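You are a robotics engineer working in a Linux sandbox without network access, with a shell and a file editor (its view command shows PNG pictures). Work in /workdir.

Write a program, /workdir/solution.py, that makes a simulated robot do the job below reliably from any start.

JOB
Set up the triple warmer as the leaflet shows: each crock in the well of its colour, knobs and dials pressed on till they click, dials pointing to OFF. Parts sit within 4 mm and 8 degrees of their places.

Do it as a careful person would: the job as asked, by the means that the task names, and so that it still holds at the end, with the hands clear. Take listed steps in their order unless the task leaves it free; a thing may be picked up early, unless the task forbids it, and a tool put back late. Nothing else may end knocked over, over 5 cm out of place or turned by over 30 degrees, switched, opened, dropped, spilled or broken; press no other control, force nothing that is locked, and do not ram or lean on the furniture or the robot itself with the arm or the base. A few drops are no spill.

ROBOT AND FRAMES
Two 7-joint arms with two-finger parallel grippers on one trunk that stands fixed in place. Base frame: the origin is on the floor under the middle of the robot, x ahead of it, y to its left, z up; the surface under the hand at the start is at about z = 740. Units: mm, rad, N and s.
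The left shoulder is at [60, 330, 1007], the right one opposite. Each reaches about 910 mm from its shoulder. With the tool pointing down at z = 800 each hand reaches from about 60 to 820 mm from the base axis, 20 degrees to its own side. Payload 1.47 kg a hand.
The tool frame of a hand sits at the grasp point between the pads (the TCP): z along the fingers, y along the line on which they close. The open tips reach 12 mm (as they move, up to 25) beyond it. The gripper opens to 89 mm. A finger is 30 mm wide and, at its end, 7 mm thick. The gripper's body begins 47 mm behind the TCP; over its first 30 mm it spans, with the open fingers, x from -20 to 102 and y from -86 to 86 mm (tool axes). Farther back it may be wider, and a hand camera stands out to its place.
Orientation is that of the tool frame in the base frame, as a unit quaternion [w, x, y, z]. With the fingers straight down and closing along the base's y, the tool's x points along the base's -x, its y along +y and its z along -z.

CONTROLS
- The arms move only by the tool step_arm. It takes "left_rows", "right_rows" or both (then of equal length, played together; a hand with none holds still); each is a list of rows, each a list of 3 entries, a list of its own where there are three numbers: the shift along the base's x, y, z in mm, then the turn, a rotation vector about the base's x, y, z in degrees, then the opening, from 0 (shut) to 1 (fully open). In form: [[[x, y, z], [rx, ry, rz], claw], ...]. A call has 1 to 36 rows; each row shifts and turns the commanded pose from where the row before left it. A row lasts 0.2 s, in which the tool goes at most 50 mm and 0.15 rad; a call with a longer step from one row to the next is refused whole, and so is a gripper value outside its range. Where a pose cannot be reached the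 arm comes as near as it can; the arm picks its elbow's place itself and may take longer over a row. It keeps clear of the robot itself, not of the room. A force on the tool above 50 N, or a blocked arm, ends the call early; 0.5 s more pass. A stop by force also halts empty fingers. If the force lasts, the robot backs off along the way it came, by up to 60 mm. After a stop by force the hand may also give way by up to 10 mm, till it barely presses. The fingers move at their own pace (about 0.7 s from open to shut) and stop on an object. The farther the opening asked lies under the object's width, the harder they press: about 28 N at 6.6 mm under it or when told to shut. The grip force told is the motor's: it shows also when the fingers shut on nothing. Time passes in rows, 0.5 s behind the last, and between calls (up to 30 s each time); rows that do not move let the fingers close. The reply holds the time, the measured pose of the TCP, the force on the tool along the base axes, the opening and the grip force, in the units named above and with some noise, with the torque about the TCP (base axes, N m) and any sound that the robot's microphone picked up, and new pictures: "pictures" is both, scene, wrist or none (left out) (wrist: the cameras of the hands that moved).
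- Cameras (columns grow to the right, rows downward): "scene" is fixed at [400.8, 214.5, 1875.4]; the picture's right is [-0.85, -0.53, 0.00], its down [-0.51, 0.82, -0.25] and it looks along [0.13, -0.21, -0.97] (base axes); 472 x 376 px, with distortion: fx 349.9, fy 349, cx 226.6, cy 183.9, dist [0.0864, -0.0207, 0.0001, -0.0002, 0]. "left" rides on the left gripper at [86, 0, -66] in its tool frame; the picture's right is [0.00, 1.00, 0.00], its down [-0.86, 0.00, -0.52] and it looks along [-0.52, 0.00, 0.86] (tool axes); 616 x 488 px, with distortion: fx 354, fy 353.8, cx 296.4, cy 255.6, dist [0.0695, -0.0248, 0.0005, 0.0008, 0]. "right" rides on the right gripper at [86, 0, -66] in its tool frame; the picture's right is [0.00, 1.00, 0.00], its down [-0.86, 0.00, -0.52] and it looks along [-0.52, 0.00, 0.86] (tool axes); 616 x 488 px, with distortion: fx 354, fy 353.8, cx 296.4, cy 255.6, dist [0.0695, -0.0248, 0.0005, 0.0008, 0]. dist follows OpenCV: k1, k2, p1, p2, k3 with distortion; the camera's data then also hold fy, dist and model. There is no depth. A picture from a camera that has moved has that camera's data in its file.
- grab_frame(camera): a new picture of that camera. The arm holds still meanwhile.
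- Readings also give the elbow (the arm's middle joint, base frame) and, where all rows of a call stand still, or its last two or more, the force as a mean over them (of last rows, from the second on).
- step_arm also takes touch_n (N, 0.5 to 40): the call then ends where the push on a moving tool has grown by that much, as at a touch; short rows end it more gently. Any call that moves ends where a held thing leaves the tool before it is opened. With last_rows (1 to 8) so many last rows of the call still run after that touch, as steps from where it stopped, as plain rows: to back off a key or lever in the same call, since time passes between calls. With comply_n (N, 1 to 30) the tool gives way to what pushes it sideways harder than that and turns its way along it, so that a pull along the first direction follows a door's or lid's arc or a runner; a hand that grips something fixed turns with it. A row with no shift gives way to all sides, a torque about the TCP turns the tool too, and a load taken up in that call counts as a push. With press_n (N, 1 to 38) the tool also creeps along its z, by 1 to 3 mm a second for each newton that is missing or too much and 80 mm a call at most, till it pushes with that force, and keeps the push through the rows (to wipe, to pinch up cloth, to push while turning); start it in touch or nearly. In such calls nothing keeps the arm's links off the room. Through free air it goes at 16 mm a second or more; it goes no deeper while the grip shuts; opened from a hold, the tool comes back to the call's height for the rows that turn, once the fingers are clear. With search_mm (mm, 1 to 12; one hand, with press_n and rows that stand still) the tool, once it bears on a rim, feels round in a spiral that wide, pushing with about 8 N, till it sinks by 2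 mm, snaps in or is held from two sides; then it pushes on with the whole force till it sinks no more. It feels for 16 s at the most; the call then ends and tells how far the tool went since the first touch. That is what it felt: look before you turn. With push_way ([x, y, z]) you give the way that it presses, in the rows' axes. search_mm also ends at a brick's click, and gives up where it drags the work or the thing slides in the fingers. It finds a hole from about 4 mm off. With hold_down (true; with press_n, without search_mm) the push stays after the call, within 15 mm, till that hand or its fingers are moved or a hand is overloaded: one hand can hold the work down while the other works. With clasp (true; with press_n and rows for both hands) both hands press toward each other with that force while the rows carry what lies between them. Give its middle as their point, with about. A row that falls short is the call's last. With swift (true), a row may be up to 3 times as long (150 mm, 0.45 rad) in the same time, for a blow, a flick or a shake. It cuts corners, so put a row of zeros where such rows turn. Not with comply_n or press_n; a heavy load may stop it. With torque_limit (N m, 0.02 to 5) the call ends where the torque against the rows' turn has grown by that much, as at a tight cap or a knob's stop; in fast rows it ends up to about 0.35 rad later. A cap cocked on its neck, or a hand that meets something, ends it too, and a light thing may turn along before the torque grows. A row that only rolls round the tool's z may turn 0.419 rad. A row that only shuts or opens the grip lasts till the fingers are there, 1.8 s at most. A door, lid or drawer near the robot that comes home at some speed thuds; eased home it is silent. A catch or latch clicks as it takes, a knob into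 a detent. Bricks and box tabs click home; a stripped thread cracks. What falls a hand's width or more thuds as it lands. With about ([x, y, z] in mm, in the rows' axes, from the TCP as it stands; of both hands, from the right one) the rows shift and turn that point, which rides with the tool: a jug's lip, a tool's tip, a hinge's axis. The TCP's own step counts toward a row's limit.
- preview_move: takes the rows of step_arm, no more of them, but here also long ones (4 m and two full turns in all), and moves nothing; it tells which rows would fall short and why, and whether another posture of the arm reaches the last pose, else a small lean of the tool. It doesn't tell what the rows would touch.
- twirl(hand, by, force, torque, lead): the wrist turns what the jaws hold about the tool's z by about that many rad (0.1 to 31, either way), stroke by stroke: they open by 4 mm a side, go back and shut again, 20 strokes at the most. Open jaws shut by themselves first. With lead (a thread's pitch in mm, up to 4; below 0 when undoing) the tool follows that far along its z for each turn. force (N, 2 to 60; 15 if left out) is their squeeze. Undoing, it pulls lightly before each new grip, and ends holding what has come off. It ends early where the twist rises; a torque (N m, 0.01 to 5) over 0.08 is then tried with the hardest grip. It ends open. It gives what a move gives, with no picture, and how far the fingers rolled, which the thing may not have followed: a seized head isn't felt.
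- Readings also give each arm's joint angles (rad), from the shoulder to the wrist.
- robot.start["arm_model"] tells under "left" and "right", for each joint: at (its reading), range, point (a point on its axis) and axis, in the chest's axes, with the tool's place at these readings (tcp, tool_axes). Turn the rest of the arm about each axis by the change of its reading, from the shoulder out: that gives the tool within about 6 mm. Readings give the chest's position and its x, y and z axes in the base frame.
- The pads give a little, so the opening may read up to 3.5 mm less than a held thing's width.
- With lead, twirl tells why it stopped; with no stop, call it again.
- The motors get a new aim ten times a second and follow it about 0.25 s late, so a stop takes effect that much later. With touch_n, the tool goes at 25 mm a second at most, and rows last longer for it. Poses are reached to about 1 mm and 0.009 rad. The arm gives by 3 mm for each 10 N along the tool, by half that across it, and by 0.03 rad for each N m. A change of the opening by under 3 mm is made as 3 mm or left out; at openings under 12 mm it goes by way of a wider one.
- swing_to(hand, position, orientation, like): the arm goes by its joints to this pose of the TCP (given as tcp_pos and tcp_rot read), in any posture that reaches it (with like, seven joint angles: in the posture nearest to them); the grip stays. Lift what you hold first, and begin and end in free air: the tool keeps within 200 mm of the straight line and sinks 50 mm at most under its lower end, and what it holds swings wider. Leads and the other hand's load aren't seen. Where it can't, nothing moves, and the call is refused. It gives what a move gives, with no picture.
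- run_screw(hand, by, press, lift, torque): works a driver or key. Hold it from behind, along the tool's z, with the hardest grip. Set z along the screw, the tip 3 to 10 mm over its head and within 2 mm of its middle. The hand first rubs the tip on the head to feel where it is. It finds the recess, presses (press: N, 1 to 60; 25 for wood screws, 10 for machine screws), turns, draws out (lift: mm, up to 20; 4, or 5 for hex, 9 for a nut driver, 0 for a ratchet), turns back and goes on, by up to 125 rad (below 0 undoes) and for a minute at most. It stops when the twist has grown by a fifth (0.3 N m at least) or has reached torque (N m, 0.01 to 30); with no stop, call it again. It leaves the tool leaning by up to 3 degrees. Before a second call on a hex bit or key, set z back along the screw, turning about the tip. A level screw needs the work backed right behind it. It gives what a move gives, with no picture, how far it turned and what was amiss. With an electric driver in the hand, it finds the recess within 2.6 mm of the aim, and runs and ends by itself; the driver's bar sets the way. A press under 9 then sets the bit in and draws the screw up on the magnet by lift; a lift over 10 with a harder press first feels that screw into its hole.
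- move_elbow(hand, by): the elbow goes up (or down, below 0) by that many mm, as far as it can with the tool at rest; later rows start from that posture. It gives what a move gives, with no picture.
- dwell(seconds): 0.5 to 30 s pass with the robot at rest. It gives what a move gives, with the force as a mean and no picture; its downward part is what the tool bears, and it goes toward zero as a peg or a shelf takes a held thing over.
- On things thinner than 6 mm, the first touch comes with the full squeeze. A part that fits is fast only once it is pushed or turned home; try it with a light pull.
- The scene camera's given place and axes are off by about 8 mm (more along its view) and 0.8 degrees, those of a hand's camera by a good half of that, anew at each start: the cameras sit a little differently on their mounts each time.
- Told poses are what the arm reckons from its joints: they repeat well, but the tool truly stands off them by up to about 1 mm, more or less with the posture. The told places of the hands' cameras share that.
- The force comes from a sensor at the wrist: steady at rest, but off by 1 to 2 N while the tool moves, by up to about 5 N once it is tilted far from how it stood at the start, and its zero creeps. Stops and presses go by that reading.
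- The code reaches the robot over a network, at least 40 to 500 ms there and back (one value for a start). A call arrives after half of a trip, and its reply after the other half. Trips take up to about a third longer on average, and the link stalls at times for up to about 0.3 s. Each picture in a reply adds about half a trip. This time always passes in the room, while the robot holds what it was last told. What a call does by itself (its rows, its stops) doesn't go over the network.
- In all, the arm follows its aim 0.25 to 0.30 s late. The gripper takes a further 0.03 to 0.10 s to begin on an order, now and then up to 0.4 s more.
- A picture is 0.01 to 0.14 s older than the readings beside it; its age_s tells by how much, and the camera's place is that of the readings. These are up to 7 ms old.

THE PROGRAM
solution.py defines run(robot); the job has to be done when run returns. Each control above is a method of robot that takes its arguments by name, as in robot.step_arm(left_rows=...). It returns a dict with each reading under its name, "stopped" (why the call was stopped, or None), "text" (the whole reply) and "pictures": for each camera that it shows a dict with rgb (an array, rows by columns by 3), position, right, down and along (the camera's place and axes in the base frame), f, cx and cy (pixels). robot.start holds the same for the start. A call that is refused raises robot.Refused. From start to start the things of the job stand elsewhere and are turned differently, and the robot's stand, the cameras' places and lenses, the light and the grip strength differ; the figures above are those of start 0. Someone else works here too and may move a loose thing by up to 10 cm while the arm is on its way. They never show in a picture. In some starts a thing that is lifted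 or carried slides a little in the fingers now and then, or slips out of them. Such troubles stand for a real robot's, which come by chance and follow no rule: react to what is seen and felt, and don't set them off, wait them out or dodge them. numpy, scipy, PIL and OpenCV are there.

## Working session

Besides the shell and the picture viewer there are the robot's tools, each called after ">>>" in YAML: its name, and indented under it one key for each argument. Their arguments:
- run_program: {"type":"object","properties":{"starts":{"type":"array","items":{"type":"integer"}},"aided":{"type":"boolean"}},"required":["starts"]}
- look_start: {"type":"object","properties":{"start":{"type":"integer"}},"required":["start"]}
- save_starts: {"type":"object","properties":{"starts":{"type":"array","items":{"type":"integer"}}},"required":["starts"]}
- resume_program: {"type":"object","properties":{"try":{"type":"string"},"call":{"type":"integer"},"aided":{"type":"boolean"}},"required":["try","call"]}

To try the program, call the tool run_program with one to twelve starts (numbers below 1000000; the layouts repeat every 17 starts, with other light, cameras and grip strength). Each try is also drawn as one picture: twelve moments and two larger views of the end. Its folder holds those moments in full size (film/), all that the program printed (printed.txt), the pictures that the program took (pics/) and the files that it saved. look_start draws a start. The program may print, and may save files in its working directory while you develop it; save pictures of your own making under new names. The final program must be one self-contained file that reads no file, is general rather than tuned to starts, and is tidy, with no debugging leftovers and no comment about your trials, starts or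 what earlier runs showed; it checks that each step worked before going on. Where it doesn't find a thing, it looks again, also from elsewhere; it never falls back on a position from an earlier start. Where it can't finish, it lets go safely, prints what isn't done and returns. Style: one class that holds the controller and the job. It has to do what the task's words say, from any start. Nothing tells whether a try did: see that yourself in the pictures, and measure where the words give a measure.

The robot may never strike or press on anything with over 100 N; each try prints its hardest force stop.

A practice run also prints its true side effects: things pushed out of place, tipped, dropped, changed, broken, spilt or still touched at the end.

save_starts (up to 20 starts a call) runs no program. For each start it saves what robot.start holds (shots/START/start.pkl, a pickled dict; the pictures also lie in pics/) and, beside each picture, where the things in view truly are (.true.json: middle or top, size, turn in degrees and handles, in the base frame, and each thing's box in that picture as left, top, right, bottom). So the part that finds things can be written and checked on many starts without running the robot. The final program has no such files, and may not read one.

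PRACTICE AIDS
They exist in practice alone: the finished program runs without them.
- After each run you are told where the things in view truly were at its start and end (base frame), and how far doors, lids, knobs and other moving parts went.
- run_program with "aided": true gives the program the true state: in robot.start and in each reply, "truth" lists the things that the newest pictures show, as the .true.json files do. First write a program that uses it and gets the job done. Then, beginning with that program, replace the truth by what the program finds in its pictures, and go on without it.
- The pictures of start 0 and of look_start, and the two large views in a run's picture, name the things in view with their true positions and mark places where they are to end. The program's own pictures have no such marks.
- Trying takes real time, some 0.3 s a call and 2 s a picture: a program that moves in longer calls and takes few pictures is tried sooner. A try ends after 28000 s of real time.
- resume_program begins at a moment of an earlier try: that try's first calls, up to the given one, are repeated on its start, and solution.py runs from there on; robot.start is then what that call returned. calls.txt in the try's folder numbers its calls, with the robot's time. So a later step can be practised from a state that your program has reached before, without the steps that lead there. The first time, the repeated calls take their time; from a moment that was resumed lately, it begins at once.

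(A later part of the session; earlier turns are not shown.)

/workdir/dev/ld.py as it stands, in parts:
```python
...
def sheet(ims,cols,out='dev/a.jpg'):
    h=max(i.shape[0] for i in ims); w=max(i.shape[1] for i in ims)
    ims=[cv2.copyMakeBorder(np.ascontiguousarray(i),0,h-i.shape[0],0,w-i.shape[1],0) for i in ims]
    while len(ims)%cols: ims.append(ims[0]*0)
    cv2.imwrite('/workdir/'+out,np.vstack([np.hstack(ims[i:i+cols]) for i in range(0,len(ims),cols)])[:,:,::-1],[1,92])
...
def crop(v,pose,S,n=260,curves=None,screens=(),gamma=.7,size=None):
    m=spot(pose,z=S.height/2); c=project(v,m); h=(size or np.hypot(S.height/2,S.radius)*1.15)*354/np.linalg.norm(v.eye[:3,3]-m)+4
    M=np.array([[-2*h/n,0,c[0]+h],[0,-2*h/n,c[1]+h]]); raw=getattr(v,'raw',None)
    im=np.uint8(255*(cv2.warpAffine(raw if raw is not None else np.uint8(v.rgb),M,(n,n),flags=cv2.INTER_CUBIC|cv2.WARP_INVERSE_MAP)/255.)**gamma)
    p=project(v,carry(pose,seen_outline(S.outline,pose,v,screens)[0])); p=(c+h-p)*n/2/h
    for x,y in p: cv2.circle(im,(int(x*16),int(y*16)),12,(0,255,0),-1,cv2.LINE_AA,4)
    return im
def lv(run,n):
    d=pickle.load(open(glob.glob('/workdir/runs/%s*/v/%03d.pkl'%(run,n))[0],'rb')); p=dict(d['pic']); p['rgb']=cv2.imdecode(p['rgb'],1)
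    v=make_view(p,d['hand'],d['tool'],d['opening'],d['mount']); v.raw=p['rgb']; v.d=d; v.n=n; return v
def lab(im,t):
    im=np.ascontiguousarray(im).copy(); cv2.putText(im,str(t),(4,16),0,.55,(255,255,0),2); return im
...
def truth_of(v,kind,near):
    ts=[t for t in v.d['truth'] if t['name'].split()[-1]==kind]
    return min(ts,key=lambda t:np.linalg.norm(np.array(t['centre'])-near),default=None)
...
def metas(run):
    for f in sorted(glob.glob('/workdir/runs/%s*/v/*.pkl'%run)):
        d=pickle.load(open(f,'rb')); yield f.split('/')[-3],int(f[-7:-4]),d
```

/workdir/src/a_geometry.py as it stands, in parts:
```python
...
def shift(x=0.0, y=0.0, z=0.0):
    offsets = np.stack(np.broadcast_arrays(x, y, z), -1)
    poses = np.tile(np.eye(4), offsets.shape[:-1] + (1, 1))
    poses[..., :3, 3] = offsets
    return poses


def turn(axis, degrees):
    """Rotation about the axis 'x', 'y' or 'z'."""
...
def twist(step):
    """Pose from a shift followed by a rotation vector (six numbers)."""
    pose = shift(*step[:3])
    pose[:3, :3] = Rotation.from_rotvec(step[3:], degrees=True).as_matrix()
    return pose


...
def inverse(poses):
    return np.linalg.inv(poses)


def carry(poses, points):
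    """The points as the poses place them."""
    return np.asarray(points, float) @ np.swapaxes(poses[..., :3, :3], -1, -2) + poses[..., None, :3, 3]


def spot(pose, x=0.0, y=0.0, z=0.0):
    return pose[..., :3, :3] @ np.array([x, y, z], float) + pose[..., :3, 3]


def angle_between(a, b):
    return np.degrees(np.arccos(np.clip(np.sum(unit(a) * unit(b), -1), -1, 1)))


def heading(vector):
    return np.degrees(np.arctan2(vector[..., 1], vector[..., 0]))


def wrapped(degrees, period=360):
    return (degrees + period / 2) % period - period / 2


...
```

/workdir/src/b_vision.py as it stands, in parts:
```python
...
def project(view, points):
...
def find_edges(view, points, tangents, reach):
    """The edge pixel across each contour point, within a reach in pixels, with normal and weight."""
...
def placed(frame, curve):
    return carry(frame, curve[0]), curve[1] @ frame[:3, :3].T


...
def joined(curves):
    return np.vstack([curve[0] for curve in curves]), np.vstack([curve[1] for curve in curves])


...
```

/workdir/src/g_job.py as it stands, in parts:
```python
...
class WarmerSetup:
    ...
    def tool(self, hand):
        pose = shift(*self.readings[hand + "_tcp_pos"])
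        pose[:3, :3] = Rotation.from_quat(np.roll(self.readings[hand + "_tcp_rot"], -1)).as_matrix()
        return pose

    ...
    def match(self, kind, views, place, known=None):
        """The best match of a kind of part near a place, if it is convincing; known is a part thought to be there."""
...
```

```bash
cd /workdir && sed -n 380,730p src/g_job.py; cat dev/tail.py dev/ld.py dev/lg.sh
```

```text
        raise Setback("the warmer wasn't found again")

    # ----- Planning --------------------------------------------------------------------------

    def seat_pose(self, seat):
        return (seat.carrier.part.pose if seat.carrier else self.deck) @ seat.offset

    def plan_move(self, part, goals, goal_costs, entry=0, keep_spin=False):
        """The easiest way to take a part and bring it into one of the goal poses, or None.

        The part's spin about its own axis is free, unless it has to be kept.
        """
        spins = SPINS[::12] if part.kind == "rest" else SPINS
        if tilt_of(part.pose) > 16 and tilt_of(part.pose) < 164 and part.kind != "rest":
            spins = turn("z", heading(part.pose[2, :3])) @ SPINS[::12]
        lift, best = 45 + max(entry, 15), Record(cost=12.0)
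        for spare in (14, 6):
            for hand in sorted(HANDS, key=lambda hand: hand != nearest_hand(spot(part.pose))):
                obstacles = self.obstacles(hand, part)
                for grip in sorted(grips_of(part.kind), key=lambda grip: abs(grip.lean)):
                    balls = padded_gripper(grip.width, grip.width + spare)
                    picks = part.pose @ spins @ grip.tools[:, None]
                    taking = grip.costs[:, None] + efforts(hand, picks, lift, balls, self.floors, obstacles, best.cost)
                    rows = np.flatnonzero(taking.min(1) < best.cost)
                    if not len(rows):
                        continue
                    puts = (goals @ spins if keep_spin else goals) @ grip.tools[rows, None]
                    putting = goal_costs + efforts(hand, puts, lift, balls, self.floors, obstacles,
                                                   best.cost - taking.min() - np.min(goal_costs))
                    for row, put, cost in zip(rows, puts, putting):
                        j = np.argmin(cost + taking[row] * keep_spin if keep_spin else cost)
                        i = j if keep_spin else taking[row].argmin()
                        if taking[row, i] + cost[j] < best.cost:
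                            best = Record(cost=taking[row, i] + cost[j], hand=hand, grip=grip, spare=spare, lift=lift,
                                          pick=picks[row, i], put=put[j], spin=spins[i])
            if hasattr(best, "hand"):
                return best
        return None

    def plan_seating(self, part, seat):
        if tilt_of(part.pose) > (16 if part.kind in ("crock", "lid") else 6) and part.kind != "rest":
            return None
        spins = {"rest": SPINS[::12], "dial": SPINS[:1]}.get(part.kind, SPINS)
        return self.plan_move(part, self.seat_pose(seat) @ spins, 0, seat.entry, keep_spin=part.kind == "dial")

    def free_places(self, part):
        """Level places on the table with room around them, as poses, and their costs."""
        radius = SHAPES[part.kind].radius
        points = plan_grid(spot(self.deck, -20), (175, 540), 20).reshape(-1, 3)
        column = points[:, None] * [1, 1, 0] + [(0, 0, TABLE_Z + z) for z in (14, 30, 60)]
        gaps = clearance(column, np.zeros(3), self.screens(part) + self.fixtures + self.holders, 110.0) - radius
        reach = np.min([np.linalg.norm((points - SHOULDER[hand])[:, :2], axis=1) for hand in HANDS], 0)
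        costs = np.where(gaps > 15, (np.maximum(80 - gaps, 0) / 35) ** 2 + ((reach - 450) / 160) ** 2, np.inf)
        x, y, _ = carry(inverse(self.deck), points).T
        costs[(x > 70) & (np.abs(y) < 290)] = np.inf
        places, place_costs = list(part.places), []
        for index in np.argsort(costs):
            if len(place_costs) == 8 or costs[index] > 8:
                break
            if all(np.linalg.norm((points[index] - other)[:2]) > 55 for other in places):
                levels = self.floor_levels(points[index], radius + 18)
                if len(levels) == 1:
                    places.append(np.r_[points[index, :2], levels[0]])
                    place_costs.append(costs[index])
        return np.reshape(places[len(part.places):], (-1, 3)), np.array(place_costs)

    def plan_relay(self, part):
        """A move that sets a part down at a better place: upright if it can be, else on its side."""
        places, costs = self.free_places(part)
        yaws = np.arange(0, 360, 30.0)
        for tilts in RELAY_TILTS[part.kind] if len(places) else ():
            tilt, yaw = np.array(list(itertools.product(tilts, yaws))).T
            goals = shift(*places.T)[:, None] @ shift(z=np.where(np.abs(tilt) > 45, 2, 0)) @ stance(part.kind, tilt, yaw)
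            extra = np.abs(np.abs(tilt) - tilts[0]) / 15
            if tilts[0]:
                inward = unit([(SHOULDER[nearest_hand(place)] - place) * [1, 1, 0] for place in places])
                extra = extra + 0.7 * (1 - np.sum(goals[..., :3, 2] * inward[:, None], -1))
            move = self.plan_move(part, goals.reshape(-1, 4, 4), (costs[:, None] + extra).ravel())
            if move:
                return move
        return None

    # ----- Handling --------------------------------------------------------------------------

    def pick_up(self, part, move):
        hand, kind = move.hand, part.kind
        grasp = inverse(part.pose) @ move.pick
        self.travel(hand, lifted(move.pick, move.lift))
        self.set_opening(hand, move.grip.width + move.spare)
        self.confirm(part, self.look(hand))
        self.glide(hand, lifted(part.pose @ grasp, move.lift - 10))
        self.glide(hand, part.pose @ grasp, 25, touch_n=5)
        if np.linalg.norm(spot(self.tool(hand)) - spot(part.pose @ grasp)) > 3:
            self.back_off(hand)
            raise Setback(f"the fingers met something on the way to the {kind}")
        self.set_opening(hand, 0)
        if abs(self.opening(hand) - move.grip.width + 1) > 4:
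            self.set_opening(hand, move.grip.width + move.spare)
            self.back_off(hand)
            raise Setback(f"the fingers didn't close on the {kind} as they should")
        self.load = Record(part=part, width=self.opening(hand), spare=move.spare, site=move.spin @ move.grip.site,
                           pose=inverse(self.tool(hand)) @ part.pose, hand=hand, origin=part.pose)
        self.load.pose[1, 3] -= spot(self.load.pose @ self.load.site)[1]
        if self.glide(hand, shift(z=move.lift) @ self.tool(hand), 60):
            raise Setback(f"the {kind} didn't come free")

    def confirm(self, part, view):
        """Checks in a last picture that a part hasn't moved, and takes over its exact place."""
        screens = self.screens(part)
        pose = fit_part(part.kind, part.pose, [view], screens, (3, 3, 0.3, 0.3, 0.3, 1.5), rounds=((8, 5, 3), (2, 2)))
        outline = SHAPES[part.kind].outline
        if len(seen_outline(outline, part.pose, view, screens)[0]) < 15:
            return
        if np.linalg.norm(spot(pose) - spot(part.pose)) > 4 or support(outline, pose, [view], screens) < 0.25:
            raise Setback(f"the {part.kind} has moved")
        part.pose = pose

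    def back_off(self, hand, height=55):
        self.glide(hand, lifted(self.tool(hand), height), 60)

    def let_go(self, hand):
        load, self.load = self.load, None
        load.part.pose = self.tool(hand) @ load.pose
        self.set_opening(hand, load.width + load.spare)
        self.back_off(hand)

    def see_load(self, view):
        """Brings the held part's pose in the hand up to date."""
        load, kind = self.load, self.load.part.kind
        screens = self.screens(load.part)
        pivot = view.tool @ shift(*spot(load.pose @ load.site))
        slack = (2, 1, 2, 3, 4, 3) if kind == "crock" else (2, 0.4, 2, 0.6, 4, 0.6)
        options = []
        for x, z, lean in ((0, 0, 0), (4, 0, 0), (-4, 0, 0), (0, 4, 0), (0, 8, 0), (0, 0, 10), (0, 0, -10)):
            start = pivot @ shift(x, 0, z) @ turn("y", lean) @ inverse(pivot) @ view.tool @ load.pose
            pose = fit_part(kind, start, [view], screens, slack, pivot)
            values = edge_support(view, *placed(pose, seen_outline(SHAPES[kind].outline, pose, view, screens)))[0]
            options.append((np.sum(values) / (len(values) + 10) - 0.06 * bool(x or z or lean), len(options), pose))
        score, _, pose = max(options)
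        if score > 0.25:
            marked = with_pointer(pose, [view], screens) if kind == "dial" else None
            load.pose = inverse(view.tool) @ (pose if marked is None else marked)
        load.part.pose = view.tool @ load.pose

    def see_seat(self, hand, seat):
        """Takes a picture and brings the load, the warmer and what carries the seat up to date."""
        view = self.look(hand)
        if self.load:
            self.see_load(view)
        self.track_deck(view)
        if seat.carrier:
            base = seat.carrier.part
            base.pose = fit_part(base.kind, base.pose, [view], self.screens(base), (2, 2, 0.5, 0.2, 0.2, 0.01),
                                 rounds=((5, 3), (2, 2)))
        return view

    def seated_tool(self, hand, seat):
        """The tool pose that puts the held part into its seat with the least turning."""
        pose = self.seat_pose(seat)
        spin = heading((inverse(pose) @ self.tool(hand) @ self.load.pose)[:3, 0])
        spin = {"dial": 0, "rest": 180 * round(spin / 180)}.get(seat.kind, spin)
        return pose @ turn("z", spin) @ inverse(self.load.pose)

    def lower(self, hand, goal):
        """Lowers the held part until it touches; tells whether it got down to the goal."""
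        self.glide(hand, shift(z=-5) @ goal, 12, touch_n=4)
        return self.tool(hand)[2, 3] - goal[2, 3] < 3.5

    def insert(self, hand, seat, move):
        """Lowers the held part into its seat; where it lands on the rim, it is tried a little to each side."""
        self.travel(hand, shift(z=move.lift) @ move.put)
        for radius in (0, 1.2, 2.4):
            for height in (seat.entry + 9, seat.entry + 4):
                self.see_seat(hand, seat)
                self.glide(hand, shift(z=height) @ self.seated_tool(hand, seat), 25, touch_n=5)
            for aside in [np.eye(4)] + [shift(*spot(turn("z", a), radius)) for a in range(0, 360, 60) if radius]:
                goal = aside @ self.seated_tool(hand, seat)
                self.glide(hand, shift(z=seat.entry + 2) @ goal, 25, touch_n=5)
                if self.lower(hand, goal):
                    self.let_go(hand)
                    return
                self.glide(hand, shift(z=seat.entry + 4) @ goal, 60)
            self.glide(hand, shift(z=seat.entry + 25) @ goal, 60)
        raise Setback(f"the {seat.name} doesn't go in")

    def set_down(self, goal):
        """Sets the held part down in this pose."""
        hand, part = self.load.hand, self.load.part
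        self.travel(hand, shift(z=60) @ goal @ inverse(self.load.pose))
        self.see_load(self.look(hand))
        put = goal @ inverse(self.load.pose)
        self.glide(hand, shift(z=12) @ put, 25, touch_n=4)
        self.glide(hand, shift(z=-3 if tilt_of(goal) < 45 else 0) @ put, 10, touch_n=3)
        part.places.append(spot(goal))
        self.let_go(hand)

    def put_back(self):
        """Frees the hand of its part: where the part came from, or else on whatever lies below."""
        hand = self.load.hand
        try:
            self.set_down(self.load.origin)
        except Setback as setback:
            print("While putting a part back:", setback)
            if self.load:
                self.glide(hand, shift(z=TABLE_Z - self.tool(hand)[2, 3]) @ self.tool(hand), 25, touch_n=3)
                self.let_go(hand)

    def sits_in(self, seat, part, views):
        """Fits a part's pose near its seat; tells whether it sits there, and a dial whether it points to OFF."""
        screens, wanted = self.screens(part), self.seat_pose(seat)
        outline = SHAPES[part.kind].outline
        start = wanted @ turn("z", heading((inverse(wanted) @ part.pose)[:3, 0]))
        poses = [fit_part(part.kind, start @ turn("y", lean), views, screens, (0.7, 0.7, 0.5, 0.7, 0.7, 0.5), wanted,
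                          rounds=((4, 3), (2, 2))) for lean in ((0, 3, -3) if part.kind == "rest" else (0,))]
        pose = max(poses, key=lambda pose: support(outline, pose, views, screens))
        miss = inverse(wanted) @ pose
        if support(outline, pose, views, screens) < 0.35 or np.linalg.norm(spot(miss)) > 3.5 or tilt_of(miss) > 6:
            return False
        if part.kind == "dial":
            pose = with_pointer(pose, views, screens)
            if pose is None or angle_between(pose[:3, 0], wanted[:3, 0]) > 5:
                return False
        part.pose = pose if part.kind == "rest" else wanted @ shift(*spot(miss)[:2]) @ turn("z", heading(miss[:3, 0]))
        return True

    def check_seated(self, hand, seat, part):
        view = self.see_seat(hand, seat)
        if not self.sits_in(seat, part, [view]) and not self.sits_in(seat, part, self.close_views(part, 3, hand)):
            raise Setback(f"the {seat.name} doesn't sit right")

    def press_home(self, seat, hand):
        """Presses on a part's top with the edge of the closed fingertips until it snaps."""
        part = seat.part
        leans = np.array([8, -8, 16, -16, 24, 32, 40])
        tips = shift(z=SHAPES[part.kind].height) @ turn("y", -leans) @ POINT_DOWN
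        touches = (SPINS[:, None] @ tips @ shift(14 * np.sign(leans), 0, -tip_reach(0))).reshape(-1, 4, 4)
        costs = {side: efforts(side, part.pose @ touches, 50, padded_gripper(0), self.floors, self.obstacles(side, part))
                 + 0.3 * (side != hand) for side in HANDS}
        hand = min(HANDS, key=lambda side: costs[side].min())
        touch = touches[costs[hand].argmin()]
        self.travel(hand, shift(z=50) @ part.pose @ touch)
        self.set_opening(hand, 0)
        self.see_seat(hand, seat)
        self.glide(hand, shift(z=8) @ part.pose @ touch, 25, touch_n=5)
        self.glide(hand, shift(z=-4) @ part.pose @ touch, 10, touch_n=3)
        for force in (12, 20, 28, 34, 38):
            if not self.snapped:
                self.step(hand, rows=5, press_n=force, push_way=[0, 0, -1], comply_n=2)
        for _ in range(3):
            if not self.snapped and self.force(hand)[2] < 43:
                self.step(hand, (0, 0, -1), rows=3)
        self.back_off(hand)
        self.check_seated(hand, seat, part)
        if not self.snapped:
            raise Setback(f"the {seat.name} didn't click")

    # ----- The job ---------------------------------------------------------------------------

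    def loose_parts(self):
        return [part for part in self.parts if not any(part is seat.part for seat in self.seats)]

    def relay(self, part):
        """Moves a part to a free place; tells whether there was a way."""
        move = self.plan_relay(part)
        if move:
            self.pick_up(part, move)
            self.set_down(move.put @ inverse(move.pick) @ self.load.origin)
        return bool(move)

    def effort_to_take(self, part):
        move = self.plan_move(part, part.pose[None], 0, keep_spin=True)
        return move.cost if move else np.inf

    def gets_shut_in(self, part):
        """Whether the parts that are seated before this one will make it much harder to take."""
        earlier = itertools.takewhile(lambda seat: seat.kind != part.kind, self.seats)
        self.reserved = [(self.seat_pose(seat), SHAPES[seat.kind].solid) for seat in earlier if not seat.carrier]
        later, self.reserved = self.effort_to_take(part), []
        return later > 3 and later > self.effort_to_take(part) + 2

    def fetch_out(self, part):
        if self.gets_shut_in(part):
            self.measure(part)
            self.relay(part)

    def advance(self, seat):
        """Takes one step toward filling a seat; returns True once it is filled."""
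        choice = [part for part in self.loose_parts() if part.kind == seat.kind and part.colour in (None, seat.colour)]
        part = min(choice, key=lambda part: (part.setbacks, np.linalg.norm(spot(part.pose) - spot(self.seat_pose(seat)))))
        part.setbacks += 1
        self.measure(part)
        move = self.plan_seating(part, seat)
        if move:
            self.pick_up(part, move)
            self.snapped = False
            self.insert(move.hand, seat, move)
            self.check_seated(move.hand, seat, part)
            seat.part = part
            if seat.kind in PRESSED_ON and not self.snapped:
                self.press_home(seat, move.hand)
            return True
        if self.relay(part):
            part.setbacks -= 1
            return False
        others = [other for other in self.loose_parts() if other is not part and other.lost_at is None]
        neighbour = min(others, key=lambda other: np.linalg.norm(spot(other.pose) - spot(part.pose)), default=None)
        if neighbour and np.linalg.norm(spot(neighbour.pose) - spot(part.pose)) < 130:
            self.measure(neighbour)
            if self.relay(neighbour):
                return False
        raise Setback(f"there is no way to take the {part.kind}")

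    def attempt(self, step, *arguments):
        """Runs a step and returns its result; after a setback it frees the hand and returns False."""
        try:
            if self.deck_lost:
                self.find_deck_again()
            return step(*arguments)
        except Setback as setback:
            print("Setback:", setback)
            if self.load:
                self.put_back()
            return False

    def install(self, seat):
        for _ in range(10):
            if self.attempt(self.advance, seat):
                return
            seat.part = None
        raise Setback(f"gave up on the {seat.name}")

    def run(self):
        try:
            self.survey()
            for part in self.parts:
                self.attempt(self.fetch_out, part)
            for seat in self.seats:
                self.install(seat)
        except Setback as setback:
            print("Stopped:", setback)
        for hand in list(self.away):
            self.attempt(self.park, hand)
        undone = [seat.name for seat in self.seats if not seat.part]
        print("Not done: " + ", ".join(undone) if undone else "The warmer is set up.")


def run(robot):
    WarmerSetup(robot).run()


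# ---- development logging
import pickle, time, os, traceback
np.set_printoptions(suppress=True, linewidth=200, precision=1)
_L = open('log.txt', 'w'); _N = [0]
def _p(*a): print(*a, file=_L, flush=True)
def _f(x):
    if isinstance(x, np.ndarray) and x.shape == (4, 4): return '<%s t%.1f h%.0f>' % (' '.join('%.1f' % v for v in x[:3, 3]), min(tilt_of(x), 999), heading(x[:3, 0]))
    if isinstance(x, Record):
        if hasattr(x, 'entry'): return x.name
        if hasattr(x, 'pick'): return 'move(%s c%.1f lean%d w%.0f sp%d pick%s put%s)' % (x.hand, x.cost, x.grip.lean, x.grip.width, x.spare, _f(x.pick), _f(x.put))
        if hasattr(x, 'kind'): return x.kind + _f(x.pose) + (' s%.2f' % x.support if hasattr(x, 'support') else '')
        if hasattr(x, 'eye'): return 'view%d' % x.n
    if isinstance(x, (list, tuple)): return '[' + ' '.join(map(_f, x)) + ']'
    return str(x)[:80]
def _wrap(name, after=None):
    old = getattr(WarmerSetup, name)
    def new(self, *a, **k):
        t = time.process_time()
        try: r = old(self, *a, **k)
        except Setback as e: _p('!!', name, e); raise
        _p('%.0f #%d' % (self.readings['time_s'], _N[0]), name, ' '.join(map(_f, a)), '->', _f(r) if r is not None else '', after(self) if after else '', 'cpu%.1f' % (time.process_time() - t))
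        return r
    setattr(WarmerSetup, name, new)
for _n in 'register measure plan_seating plan_relay pick_up confirm check_seated press_home find_warmer set_down find_deck_again put_back gets_shut_in'.split(): _wrap(_n)
_sits = WarmerSetup.sits_in
def _si(self, seat, part, views):
    r = _sits(self, seat, part, views)
    _p('   sits_in', _f(views), r, untwist(inverse(self.seat_pose(seat)) @ part.pose), '%.2f' % support(SHAPES[part.kind].outline, part.pose, views, self.screens(part)))
    return r
WarmerSetup.sits_in = _si
def _held(s):
    p = POINT_DOWN @ s.load.pose
    return 'held %s lean %.1f roll %.1f spin %.1f' % (p[:3, 3].round(1), np.degrees(np.arctan2(p[0, 2], p[2, 2])), np.degrees(np.arcsin(p[1, 2])), heading(p[:3, 0]))
_wrap('see_load', _held)
_wrap('track_deck', lambda s: _f(s.deck) + ' %.2f' % heading(s.deck[:3, 0]))
_wrap('calibrate_camera', lambda s: _f(s.deck) + str({h: untwist(m).round(1) for h, m in s.mount.items() if m is not None}))
_cmd = WarmerSetup.command
def _command(self, control, **k):
    try: r = _cmd(self, control, **k)
    except self.robot.Refused as e: _p('   REFUSED', control, str(e)[:200]); raise
    _N[0] += 1
    h = k.get('hand') or ('left' if 'left_rows' in k else 'right')
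    heard = [l for l in r['text'].split('\n') if 'heard' in l]
    if control != 'grab_frame' and (r['stopped'] or heard or 'press_n' in k):
        _p('   #%d' % _N[0], control, {a: b for a, b in k.items() if a.endswith('_n') or a.endswith('_mm')}, _f(self.tool(h)), 'F', self.force(h), 'op', self.opening(h), (r['stopped'] or '')[:60], heard or '')
    return r
WarmerSetup.command = _command
_look = WarmerSetup.look; _V = [0]; os.makedirs('v', exist_ok=True)
def _lk(self, hand):
    v = _look(self, hand); v.n = _V[0]; _V[0] += 1; p = dict(self.readings['pictures'][hand])
    p['rgb'] = cv2.imencode('.jpg', p['rgb'], [1, 97, cv2.IMWRITE_JPEG_SAMPLING_FACTOR, cv2.IMWRITE_JPEG_SAMPLING_FACTOR_444])[1]
    pickle.dump(dict(pic=p, hand=hand, tool=v.tool, opening=v.opening, mount=self.mount[hand], deck=self.deck, call=_N[0], truth=self.readings.get('truth'),
                     parts=[(q.kind, q.pose, q.lost_at) for q in self.parts], floors=[f[0] for f in self.floors], fixtures=[f[0] for f in self.fixtures],
                     load=self.load and (self.load.part.kind, self.load.pose, self.load.site)), open('v/%03d.pkl' % v.n, 'wb'))
    return v
WarmerSetup.look = _lk
def run(robot):
    try: WarmerSetup(robot).run()
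    except Exception: traceback.print_exc(file=_L); _L.flush(); raise
    finally: _p('cpu', time.process_time())
import sys,pickle,glob,time
for f in sorted(glob.glob('/workdir/src/*.py')): exec(compile(open(f).read(),f,'exec'))
np.set_printoptions(suppress=True,linewidth=200,precision=2)
def load(f,tags=None,cal=True):
    d=pickle.load(open(f if f.endswith('.pkl') else '/workdir/runs/%s/survey.pkl'%f,'rb')); vs=[]
    for l in d['log']:
        if tags and l['tag'] not in tags: continue
        v=make_view(l['pic'],l['hand'],l['tool'],l['opening'],d['mount'][l['hand']] if cal else None); v.tag=l['tag']; v.truth=l.get('truth'); v.raw=l['pic']['rgb']; vs.append(v)
    return d,vs
def sheet(ims,cols,out='dev/a.jpg'):
    h=max(i.shape[0] for i in ims); w=max(i.shape[1] for i in ims)
    ims=[cv2.copyMakeBorder(np.ascontiguousarray(i),0,h-i.shape[0],0,w-i.shape[1],0) for i in ims]
    while len(ims)%cols: ims.append(ims[0]*0)
    cv2.imwrite('/workdir/'+out,np.vstack([np.hstack(ims[i:i+cols]) for i in range(0,len(ims),cols)])[:,:,::-1],[1,92])
def truth_pose(t):
    k=t['name'].split()[-1]; S=SHAPES[k]
    return shift(*t['centre'])@turn('z',t['yaw']+90*(k=='rest'))@shift(z=-S.height/2)
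def crop(v,pose,S,n=260,curves=None,screens=(),gamma=.7,size=None):
    m=spot(pose,z=S.height/2); c=project(v,m); h=(size or np.hypot(S.height/2,S.radius)*1.15)*354/np.linalg.norm(v.eye[:3,3]-m)+4
    M=np.array([[-2*h/n,0,c[0]+h],[0,-2*h/n,c[1]+h]]); raw=getattr(v,'raw',None)
    im=np.uint8(255*(cv2.warpAffine(raw if raw is not None else np.uint8(v.rgb),M,(n,n),flags=cv2.INTER_CUBIC|cv2.WARP_INVERSE_MAP)/255.)**gamma)
    p=project(v,carry(pose,seen_outline(S.outline,pose,v,screens)[0])); p=(c+h-p)*n/2/h
    for x,y in p: cv2.circle(im,(int(x*16),int(y*16)),12,(0,255,0),-1,cv2.LINE_AA,4)
    return im
def lv(run,n):
    d=pickle.load(open(glob.glob('/workdir/runs/%s*/v/%03d.pkl'%(run,n))[0],'rb')); p=dict(d['pic']); p['rgb']=cv2.imdecode(p['rgb'],1)
    v=make_view(p,d['hand'],d['tool'],d['opening'],d['mount']); v.raw=p['rgb']; v.d=d; v.n=n; return v
def lab(im,t):
    im=np.ascontiguousarray(im).copy(); cv2.putText(im,str(t),(4,16),0,.55,(255,255,0),2); return im
def fake(n=1):
    s=pickle.load(open('/workdir/shots/%d/start.pkl'%n,'rb')); return WarmerSetup(Record(start=s,Refused=RuntimeError))
def state(v):
    w=fake(); d=v.d; w.deck=d['deck']; w.parts=[Record(kind=k,pose=p,lost_at=l,colour=None,places=[]) for k,p,l in d['parts']]
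    fl=d['floors']; w.floors=[TABLE]+[(p,BOARD_SOLID if abs(spot(inverse(w.deck)@p)[1])<150 else MAT_SOLID) for p in fl[1:]]
    if len(d['fixtures'])==3: w.fixtures=list(zip(d['fixtures'],(WALL_SOLID,SILL_SOLID,LEAFLET_SOLID)))
    w.lens[v.hand]=v; w.mount[v.hand]=d['mount']
    return w
def over(v,w=None):
    im=v.raw.copy(); w=w or state(v)
    for q in w.parts:
        if q.lost_at is None:
            for x,y in project(v,carry(q.pose,seen_outline(SHAPES[q.kind].outline,q.pose,v,w.screens(q))[0])): cv2.circle(im,(int(x*16),int(y*16)),10,(0,255,0),-1,cv2.LINE_AA,4)
    return lab(im,v.n)
def truth_of(v,kind,near):
    ts=[t for t in v.d['truth'] if t['name'].split()[-1]==kind]
    return min(ts,key=lambda t:np.linalg.norm(np.array(t['centre'])-near),default=None)
def with_load(v):
    w=state(v); k,p,s=v.d['load']; part=min([q for q in w.parts if q.kind==k],key=lambda q:0 if v.d.get('held') is None else q is not w.parts[v.d['held']])
    if v.d.get('held') is None: part=Record(kind=k,pose=v.tool@p,lost_at=None); w.parts=[q for q in w.parts if q.kind!=k or np.linalg.norm(spot(q.pose)-spot(part.pose))>45]+[part]
    w.load=Record(part=part,pose=p.copy(),site=s,hand=v.hand,taken=p.copy()); return w
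def metas(run):
    for f in sorted(glob.glob('/workdir/runs/%s*/v/*.pkl'%run)):
        d=pickle.load(open(f,'rb')); yield f.split('/')[-3],int(f[-7:-4]),d
# condensed log: sh dev/lg.sh 014_start2
grep -v "#[0-9]* track_deck\|register\|#[0-9]* confirm \|#[0-9]* pick_up \|gets_shut_in.*False\|press_n\|#[0-9]* check_seated\|#[0-9]* press_home\|calibrate\|find_warmer" /workdir/runs/$1*/log.txt | sed 's/ cpu0\.[0-9]//; s/stopped in row \([0-9]*\).*hand): the force on the tool ch[a-z ]*/stop\1/; s/step_arm //; s/{.touch_n.: \([0-9]\)}/T\1/; s/^[0-9]* #/#/' | cut -c1-${2:-200} | awk '/ T4 /{c++; if(c>2) next} !/ T4 /{if(c>2) print "   ..."c" taps"; c=0} {print}'
```

```bash
cd /workdir && ls runs && sh dev/lg.sh 016_start9 170 | grep -n -i -A14 "measure dial" | head -90
```

```text
002_start1
003_start1
004_start3
005_start1
006_start1
007_start1
008_start0
009_start1
009_start2
009_start3
009_start4
010_start10
010_start11
010_start12
010_start14
010_start15
010_start16
010_start2
010_start3
010_start5
010_start6
010_start7
010_start8
011_start1
012_start1
013_start1
014_start2
014_start3
014_start4
014_start5
015_start3
016_start6
016_start7
016_start8
016_start9
017_start9
22:#144 measure dial<709.1 156.1 749.7 t0.0 h-72> ->  
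23-#144 plan_seating dial<709.1 156.1 749.7 t0.0 h-72> green dial -> move(left c2.9 lean10 w31 sp14 pick<709.3 152.6 780.8 t170.0 h93> put<540.6 -210.1 840.5 t170.0 h-104>) 
24-#155 see_load view48 ->  held [ -0.3   0.3 -31.1] lean 6.6 roll 0.0 spin -168.4
25-#157 see_load view49 ->  held [ -0.9   0.3 -31.6] lean 11.9 roll 0.1 spin -168.1
26-   #160 T4 <540.2 -206.9 847.6 t168.2 h-101> F [ 0.  -0.4 -0.2] op 30.4 stop5
27-#163 see_load view50 ->  held [ -0.9   0.7 -31.5] lean 12.0 roll 0.1 spin -169.2
28-#165 see_load view51 ->  held [ -0.7   0.5 -30.8] lean 12.1 roll 0.1 spin -167.8
29-   #168 T4 <539.8 -206.9 839.8 t167.8 h-100> F [0.1 0.4 0.7] op 30.4 stop8
30-   sits_in [view52] True [-0.   0.2  0.  -0.   0.  -0. ] 0.68
31-   #176 T3 <544.3 -217.4 854.9 t164.0 h-44> F [0.4 0.2 0.8] op 0.0 stop7
32-   sits_in [view54] False [-0.   0.2  0.   0.   0.  -0. ] 0.54
33-   sits_in [view55 view56 view57] True [-0. -0. -0. -0.  0. -0.] 0.62
34:#191 measure dial<377.6 172.3 745.5 t21.9 h-129> ->  
35-#191 plan_seating dial<377.6 172.3 745.5 t21.9 h-129> cream dial ->  
36-#191 plan_relay dial<377.6 172.3 745.5 t21.9 h-129> -> move(right c1.2 lean-10 w31 sp14 pick<363.1 170.2 772.3 t168.1 h8> put<433.2 146.4 780.3 t170.0 h150>)  cpu1.5
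37-#201 see_load view61 ->  held [  9.4   0.3 -28.2] lean -10.3 roll -0.1 spin -138.0
38-   #203 T3 <432.5 144.4 781.2 t169.7 h149> F [-0.3  0.1  0. ] op 30.8 stop8
39-#205 set_down <428.7 146.1 749.9 t0.1 h11> ->  
40:#210 measure dial<427.5 144.4 749.5 t0.0 h20> ->  
41-#210 plan_seating dial<427.5 144.4 749.5 t0.0 h20> cream dial -> move(right c0.9 lean0 w31 sp14 pick<427.5 144.4 778.9 t180.0 h-25> put<536.1 -93.1 838.6 t180.0 h47>) 
42-#220 see_load view65 ->  held [ -1.6  -0.1 -29.7] lean 1.9 roll 0.3 spin 49.5
43-#222 see_load view66 ->  held [ -0.4  -0.2 -28.7] lean -3.1 roll 0.4 spin 41.1
44-   #225 T4 <538.3 -90.2 846.3 t177.0 h50> F [-0.4 -0.2  0.3] op 30.8 stop5
45-#228 see_load view67 ->  held [ -0.1  -0.3 -29. ] lean -3.1 roll 0.4 spin 40.5
46-#230 see_load view68 ->  held [ -0.   -0.3 -28.6] lean -3.2 roll 0.4 spin 40.8
47-   #233 T4 <538.0 -89.6 846.5 t176.5 h50> F [-0.1 -0.1  0.6] op 30.8 stop5
48-   #236 T4 <538.9 -90.0 847.3 t176.7 h50> F [-0.2 -0.1  0. ] op 30.8 stop4
49-   ...5 taps
50-   sits_in [view69] False [-0.7  0.6  1.9 -0.  -0.3  0. ] 0.48
51-   sits_in [view70 view71 view72] True [ 0.5 -0.2  0.  -0.   0.   0. ] 0.56
52-   #259 T3 <534.1 -100.7 856.2 t172.3 h76> F [-0.1 -0.3  0.7] op 0.0 stop5
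53-   sits_in [view74] True [-0.1  0.1 -0.   0.  -0.   0. ] 0.67
54:#268 measure dial<568.3 322.1 749.7 t0.0 h173> ->  
55-#268 plan_seating dial<568.3 322.1 749.7 t0.0 h173> red dial -> move(left c1.0 lean0 w31 sp14 pick<568.3 322.1 779.1 t180.0 h53> put<535.2 29.0 838.4 t180.0 h-29>) 
56-#278 see_load view78 ->  held [  0.5  -0.4 -29.3] lean 2.2 roll -0.2 spin 131.3
57-#280 see_load view79 ->  held [  0.9  -0.6 -29.3] lean 2.1 roll -0.3 spin 130.6
58-   #283 T4 <532.4 29.7 846.5 t177.7 h-39> F [0.  0.3 0.3] op 30.8 stop5
59-#286 see_load view80 ->  held [  1.4  -0.6 -28.9] lean 2.0 roll -0.3 spin 130.8
60-#288 see_load view81 ->  held [  1.   -0.3 -28.9] lean 2.1 roll -0.3 spin 130.0
61-   #291 T4 <532.4 28.6 846.4 t178.3 h-38> F [0. 0. 0.] op 30.8 stop5
62-   #294 T4 <534.6 29.1 848.0 t177.6 h-38> F [-0.1  0.2  0.5] op 30.8 stop4
63-   ...4 taps
64-   sits_in [view82] True [-0.1  0.2 -0.  -0.  -0.  -0.2] 0.58
65-   #308 T3 <528.5 17.6 853.6 t172.1 h61> F [ 0.  -0.4  0.6] op 0.0 stop6
66-   sits_in [view84] True [ 0.5 -0.1  0.  -0.   0.  -0.2] 0.64
67-#318 measure crock<407.0 322.8 750.6 t0.0 h-1> ->  
68-#318 plan_seating crock<407.0 322.8 750.6 t0.0 h-1> green crock -> move(left c1.5 lean20 w16 sp14 pick<447.4 305.8 829.9 t160.0 h74> put<582.2 -228.8 842.3 t160.0 h-59>) 
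```

```bash
cd /workdir && cat > dev/q1.py <<'E'
exec(open('dev/ld.py').read())
ims=[]
for run,ns in (('016_start9',(48,49,65,66,78,79)),('016_start9',(52,54,55,56,62,63))):
  for n in ns:
    v=lv(run,n); d=v.d
    if d['load']: p=v.tool@d['load'][1]
    else:
        c=[q[1] for q in d['parts'] if q[0]=='dial']; p=min(c,key=lambda q:angle_between(spot(q)-spot(v.eye),v.eye[:3,2]+.15*v.eye[:3,1]))
    S=Record(**vars(SHAPES['dial'])); S.outline=lambda e:(np.zeros((1,3)),np.ones((1,3)))
    ims.append(lab(crop(v,p,S,300,size=30 if d['load'] else 22),n))
sheet(ims,4)
E
python dev/q1.py
```

```text
(no output)
```

View /workdir/dev/a.jpg

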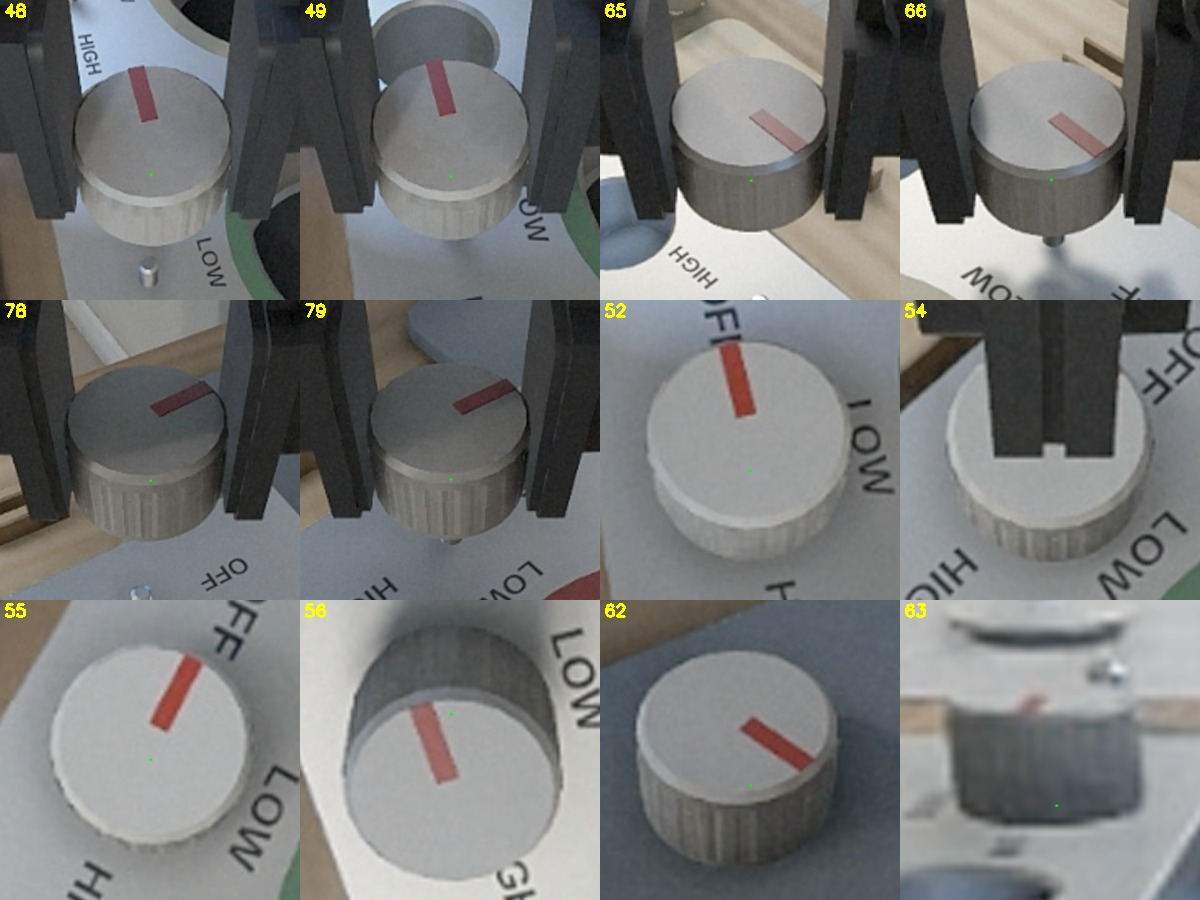

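```bash
cd /workdir && cat > dev/q2.py <<'E'
exec(open('dev/ld.py').read())
import re
from scipy.optimize import least_squares
# groups of close views of upright dials
groups=[]
for run in ('016_start9','016_start7','016_start6','016_start8'):
    ms={d['call']:(n,d) for _,n,d in metas(run)}
    for l in open(glob.glob('runs/%s*/log.txt'%run)[0]):
        m=re.match(r'\d+ #(\d+) measure dial<(\S+) (\S+) (\S+) t(\S+) h(\S+)>',l)
        if m and float(m[5])<1:
            n=ms[int(m[1])][0]; p=shift(*map(float,m.group(2,3,4)))@turn('z',float(m[6]))
            groups.append(([lv(run,n-1),lv(run,n)],p))
print(len(groups))
A=np.radians(np.arange(0,360,8.)); R=np.c_[np.cos(A),np.sin(A),0*A]; T=np.cross(UP,R)
def curves(q,eye,sel=None):
    r1,r2,z2,z0,a,b,w,r0=q
    c=[(R*r1+[0,0,18],T),(R*r2+[0,0,z2],T),(R*r0+[0,0,z0],T)]
    for s in (1,-1): c.append((np.c_[np.linspace(a+1,b-1,8),np.full(8,s*w),np.full(8,18)],np.tile([1.,0,0],(8,1))))
    c.append((np.c_[np.full(3,a),[-.7,0,.7],np.full(3,18)],np.tile([0,1.,0],(3,1))))
    h=heading(eye)+np.degrees(np.arccos(15.5/np.hypot(*eye[:2])))*np.array([1,-1])
    for x in h: c.append(placed(turn('z',x),(np.c_[np.full(5,r2),np.zeros(5),np.linspace(2,15,5)],np.tile(UP,(5,1)))))
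    P,Tt=joined(c)
    near=(R@eye[:3]-15.5)>20
    s=np.r_[np.ones(len(R),bool),near,near,np.ones(len(P)-3*len(R),bool)]
    return P,Tt,s
q=np.array([14.4,15.5,17,0,2.5,14.3,1.5,15.5]); poses=[g[1] for g in groups]
for it,reach in enumerate((3,2,2,1.5,1.5,1.5)):
    obs=[]
    for gi,(vs,_) in enumerate(groups):
        for v in vs:
            e=spot(inverse(poses[gi])@v.eye); P,Tt,s=curves(q,e); f,nr,w=find_edges(v,*placed(poses[gi],(P,Tt)),reach)
            obs.append((gi,v,e,f,nr,w*s))
    def res(x):
        out=[]
        for gi,v,e,f,nr,w in obs:
            s=x[8+6*gi:14+6*gi]; p=poses[gi]@twist([*s[:3],0,0,s[3]])
            if v is groups[gi][0][1]: p=shift(s[4],s[5])@p
            out.append(np.sum((f-project(v,carry(p,curves(x[:8],e)[0])))*nr,1)*np.sqrt(w))
        return np.r_[np.hstack(out),x[8:]*.1,(x[5]-14.3),(x[:8]-q)*(10 if it<2 else .01)]
    r=least_squares(res,np.r_[q,np.zeros(6*len(groups))],loss='cauchy',f_scale=.4,max_nfev=8)
    q=r.x[:8]; poses=[p@twist([*s[:3],0,0,s[3]]) for p,s in zip(poses,r.x[8:].reshape(-1,6))]
    print(q,np.median(np.abs(r.fun[r.fun!=0])))
for (vs,p0),p,s in zip(groups,poses,r.x[8:].reshape(-1,6)):
    t=truth_of(vs[0],'dial',spot(p)); print(spot(p,z=9)-t['centre'],spot(p0,z=9)-t['centre'],'yaw',round(wrapped(heading(p[:3,0])-90-t['yaw']),1),round(wrapped(heading(p0[:3,0])-90-t['yaw']),1),s[4:])
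E
python dev/q2.py
```

```text
25
[14.47 15.68 16.67  0.22  1.91 14.3   1.67 15.46] 0.3228209208803381
[14.39 15.71 16.98  0.23  1.91 14.31  1.67 15.47] 0.20362237857534293
[14.38 15.7  17.    0.32  1.92 14.33  1.67 15.49] 0.19780558246938887
[14.38 15.71 16.96  0.31  1.92 14.41  1.66 15.5 ] 0.1695917328476343
[14.37 15.71 16.97  0.28  1.92 14.37  1.66 15.48] 0.16739494511610378
[14.37 15.7  16.94  0.29  1.92 14.35  1.66 15.5 ] 0.1622033815289723
[ 141.18 -166.87    0.7 ] [ 141.1 -166.9   -0.3] yaw -162.5 -159.0 [0.06 0.18]
[ 0.74 -0.56  0.89] [ 0.5 -0.6 -0.5] yaw 90.7 92.0 [-0.15  0.13]
[ 0.33 -0.69  0.76] [ 0.3 -0.9 -0.3] yaw 89.7 86.0 [ 0.   -0.21]
[-0.45 -0.63  0.27] [-0.5 -0.7 -1. ] yaw 90.8 90.0 [0.24 0.11]
[-1.08 -0.34  0.14] [-1.2 -0.2 -0.8] yaw 89.5 91.0 [-0.05  0.49]
[-1.31 -0.02 -0.17] [-1.5 -0.4 -1.1] yaw 89.5 85.0 [-0.12 -0.19]
[-1.56 -0.31  0.02] [-1.3 -0.4 -0.8] yaw 90.0 92.0 [0.41 0.25]
[-0.    0.11  0.39] [ 0.1  0.  -0.9] yaw 90.3 94.0 [ 0.43 -0.18]
[ 99.65 -56.44  10.27] [ 99.7 -56.5   9.1] yaw 151.5 152.0 [ 0.04 -0.14]
[ 0.31  0.7  -0.19] [ 0.6  0.3 -0.7] yaw 91.2 98.0 [-0.3  -0.21]
[ 0.44  1.24 -0.28] [ 0.7  1.6 -1.2] yaw 90.0 92.0 [0.2  0.62]
[0.49 0.3  0.29] [ 0.2  0.3 -0.9] yaw 90.5 94.0 [-0.22  0.3 ]
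[1.3  0.38 0.57] [ 1.   0.4 -0.9] yaw 90.2 93.0 [-0.4  -0.12]
[0.95 1.22 0.1 ] [ 1.1  1.6 -1.3] yaw 90.0 88.0 [0.27 0.28]
[1.78 1.3  0.01] [ 1.4  1.4 -1.1] yaw 89.5 92.0 [-0.5  -0.02]
[-1.48  1.13 -0.28] [-1.5  1.  -1.5] yaw 90.0 94.0 [ 0.02 -0.08]
[-1.38  2.08 -0.04] [-1.5  2.1 -1.5] yaw 90.2 90.0 [-0.21  0.28]
[-1.89  1.23 -0.34] [-1.9  1.2 -1.6] yaw 90.2 93.0 [0.01 0.11]
[-1.12  1.42 -0.32] [-1.3  1.3 -1.4] yaw 89.4 88.0 [-0.41 -0.07]
[-0.17 -1.21 -1.43] [-0.7 -0.9 -2.3] yaw 90.2 91.0 [-0.77  0.6 ]
[-1.92 -0.45 -0.94] [-1.8 -0.7 -2.1] yaw 90.1 92.0 [ 0.64 -0.52]
[-1.08 -0.88 -0.62] [-0.8 -1.1 -1.6] yaw 90.7 89.0 [ 0.74 -0.17]
[-2.16  0.35 -0.81] [-2.2  0.  -2.1] yaw 90.9 87.0 [ 0.4  -0.69]
[-0.37 -0.31 -0.28] [-0.3 -0.1 -1.6] yaw 90.8 92.0 [0.11 1.05]
[-1.79 -0.85 -1.19] [-1.3 -1.3 -1.6] yaw 89.9 88.0 [0.33 0.15]
```

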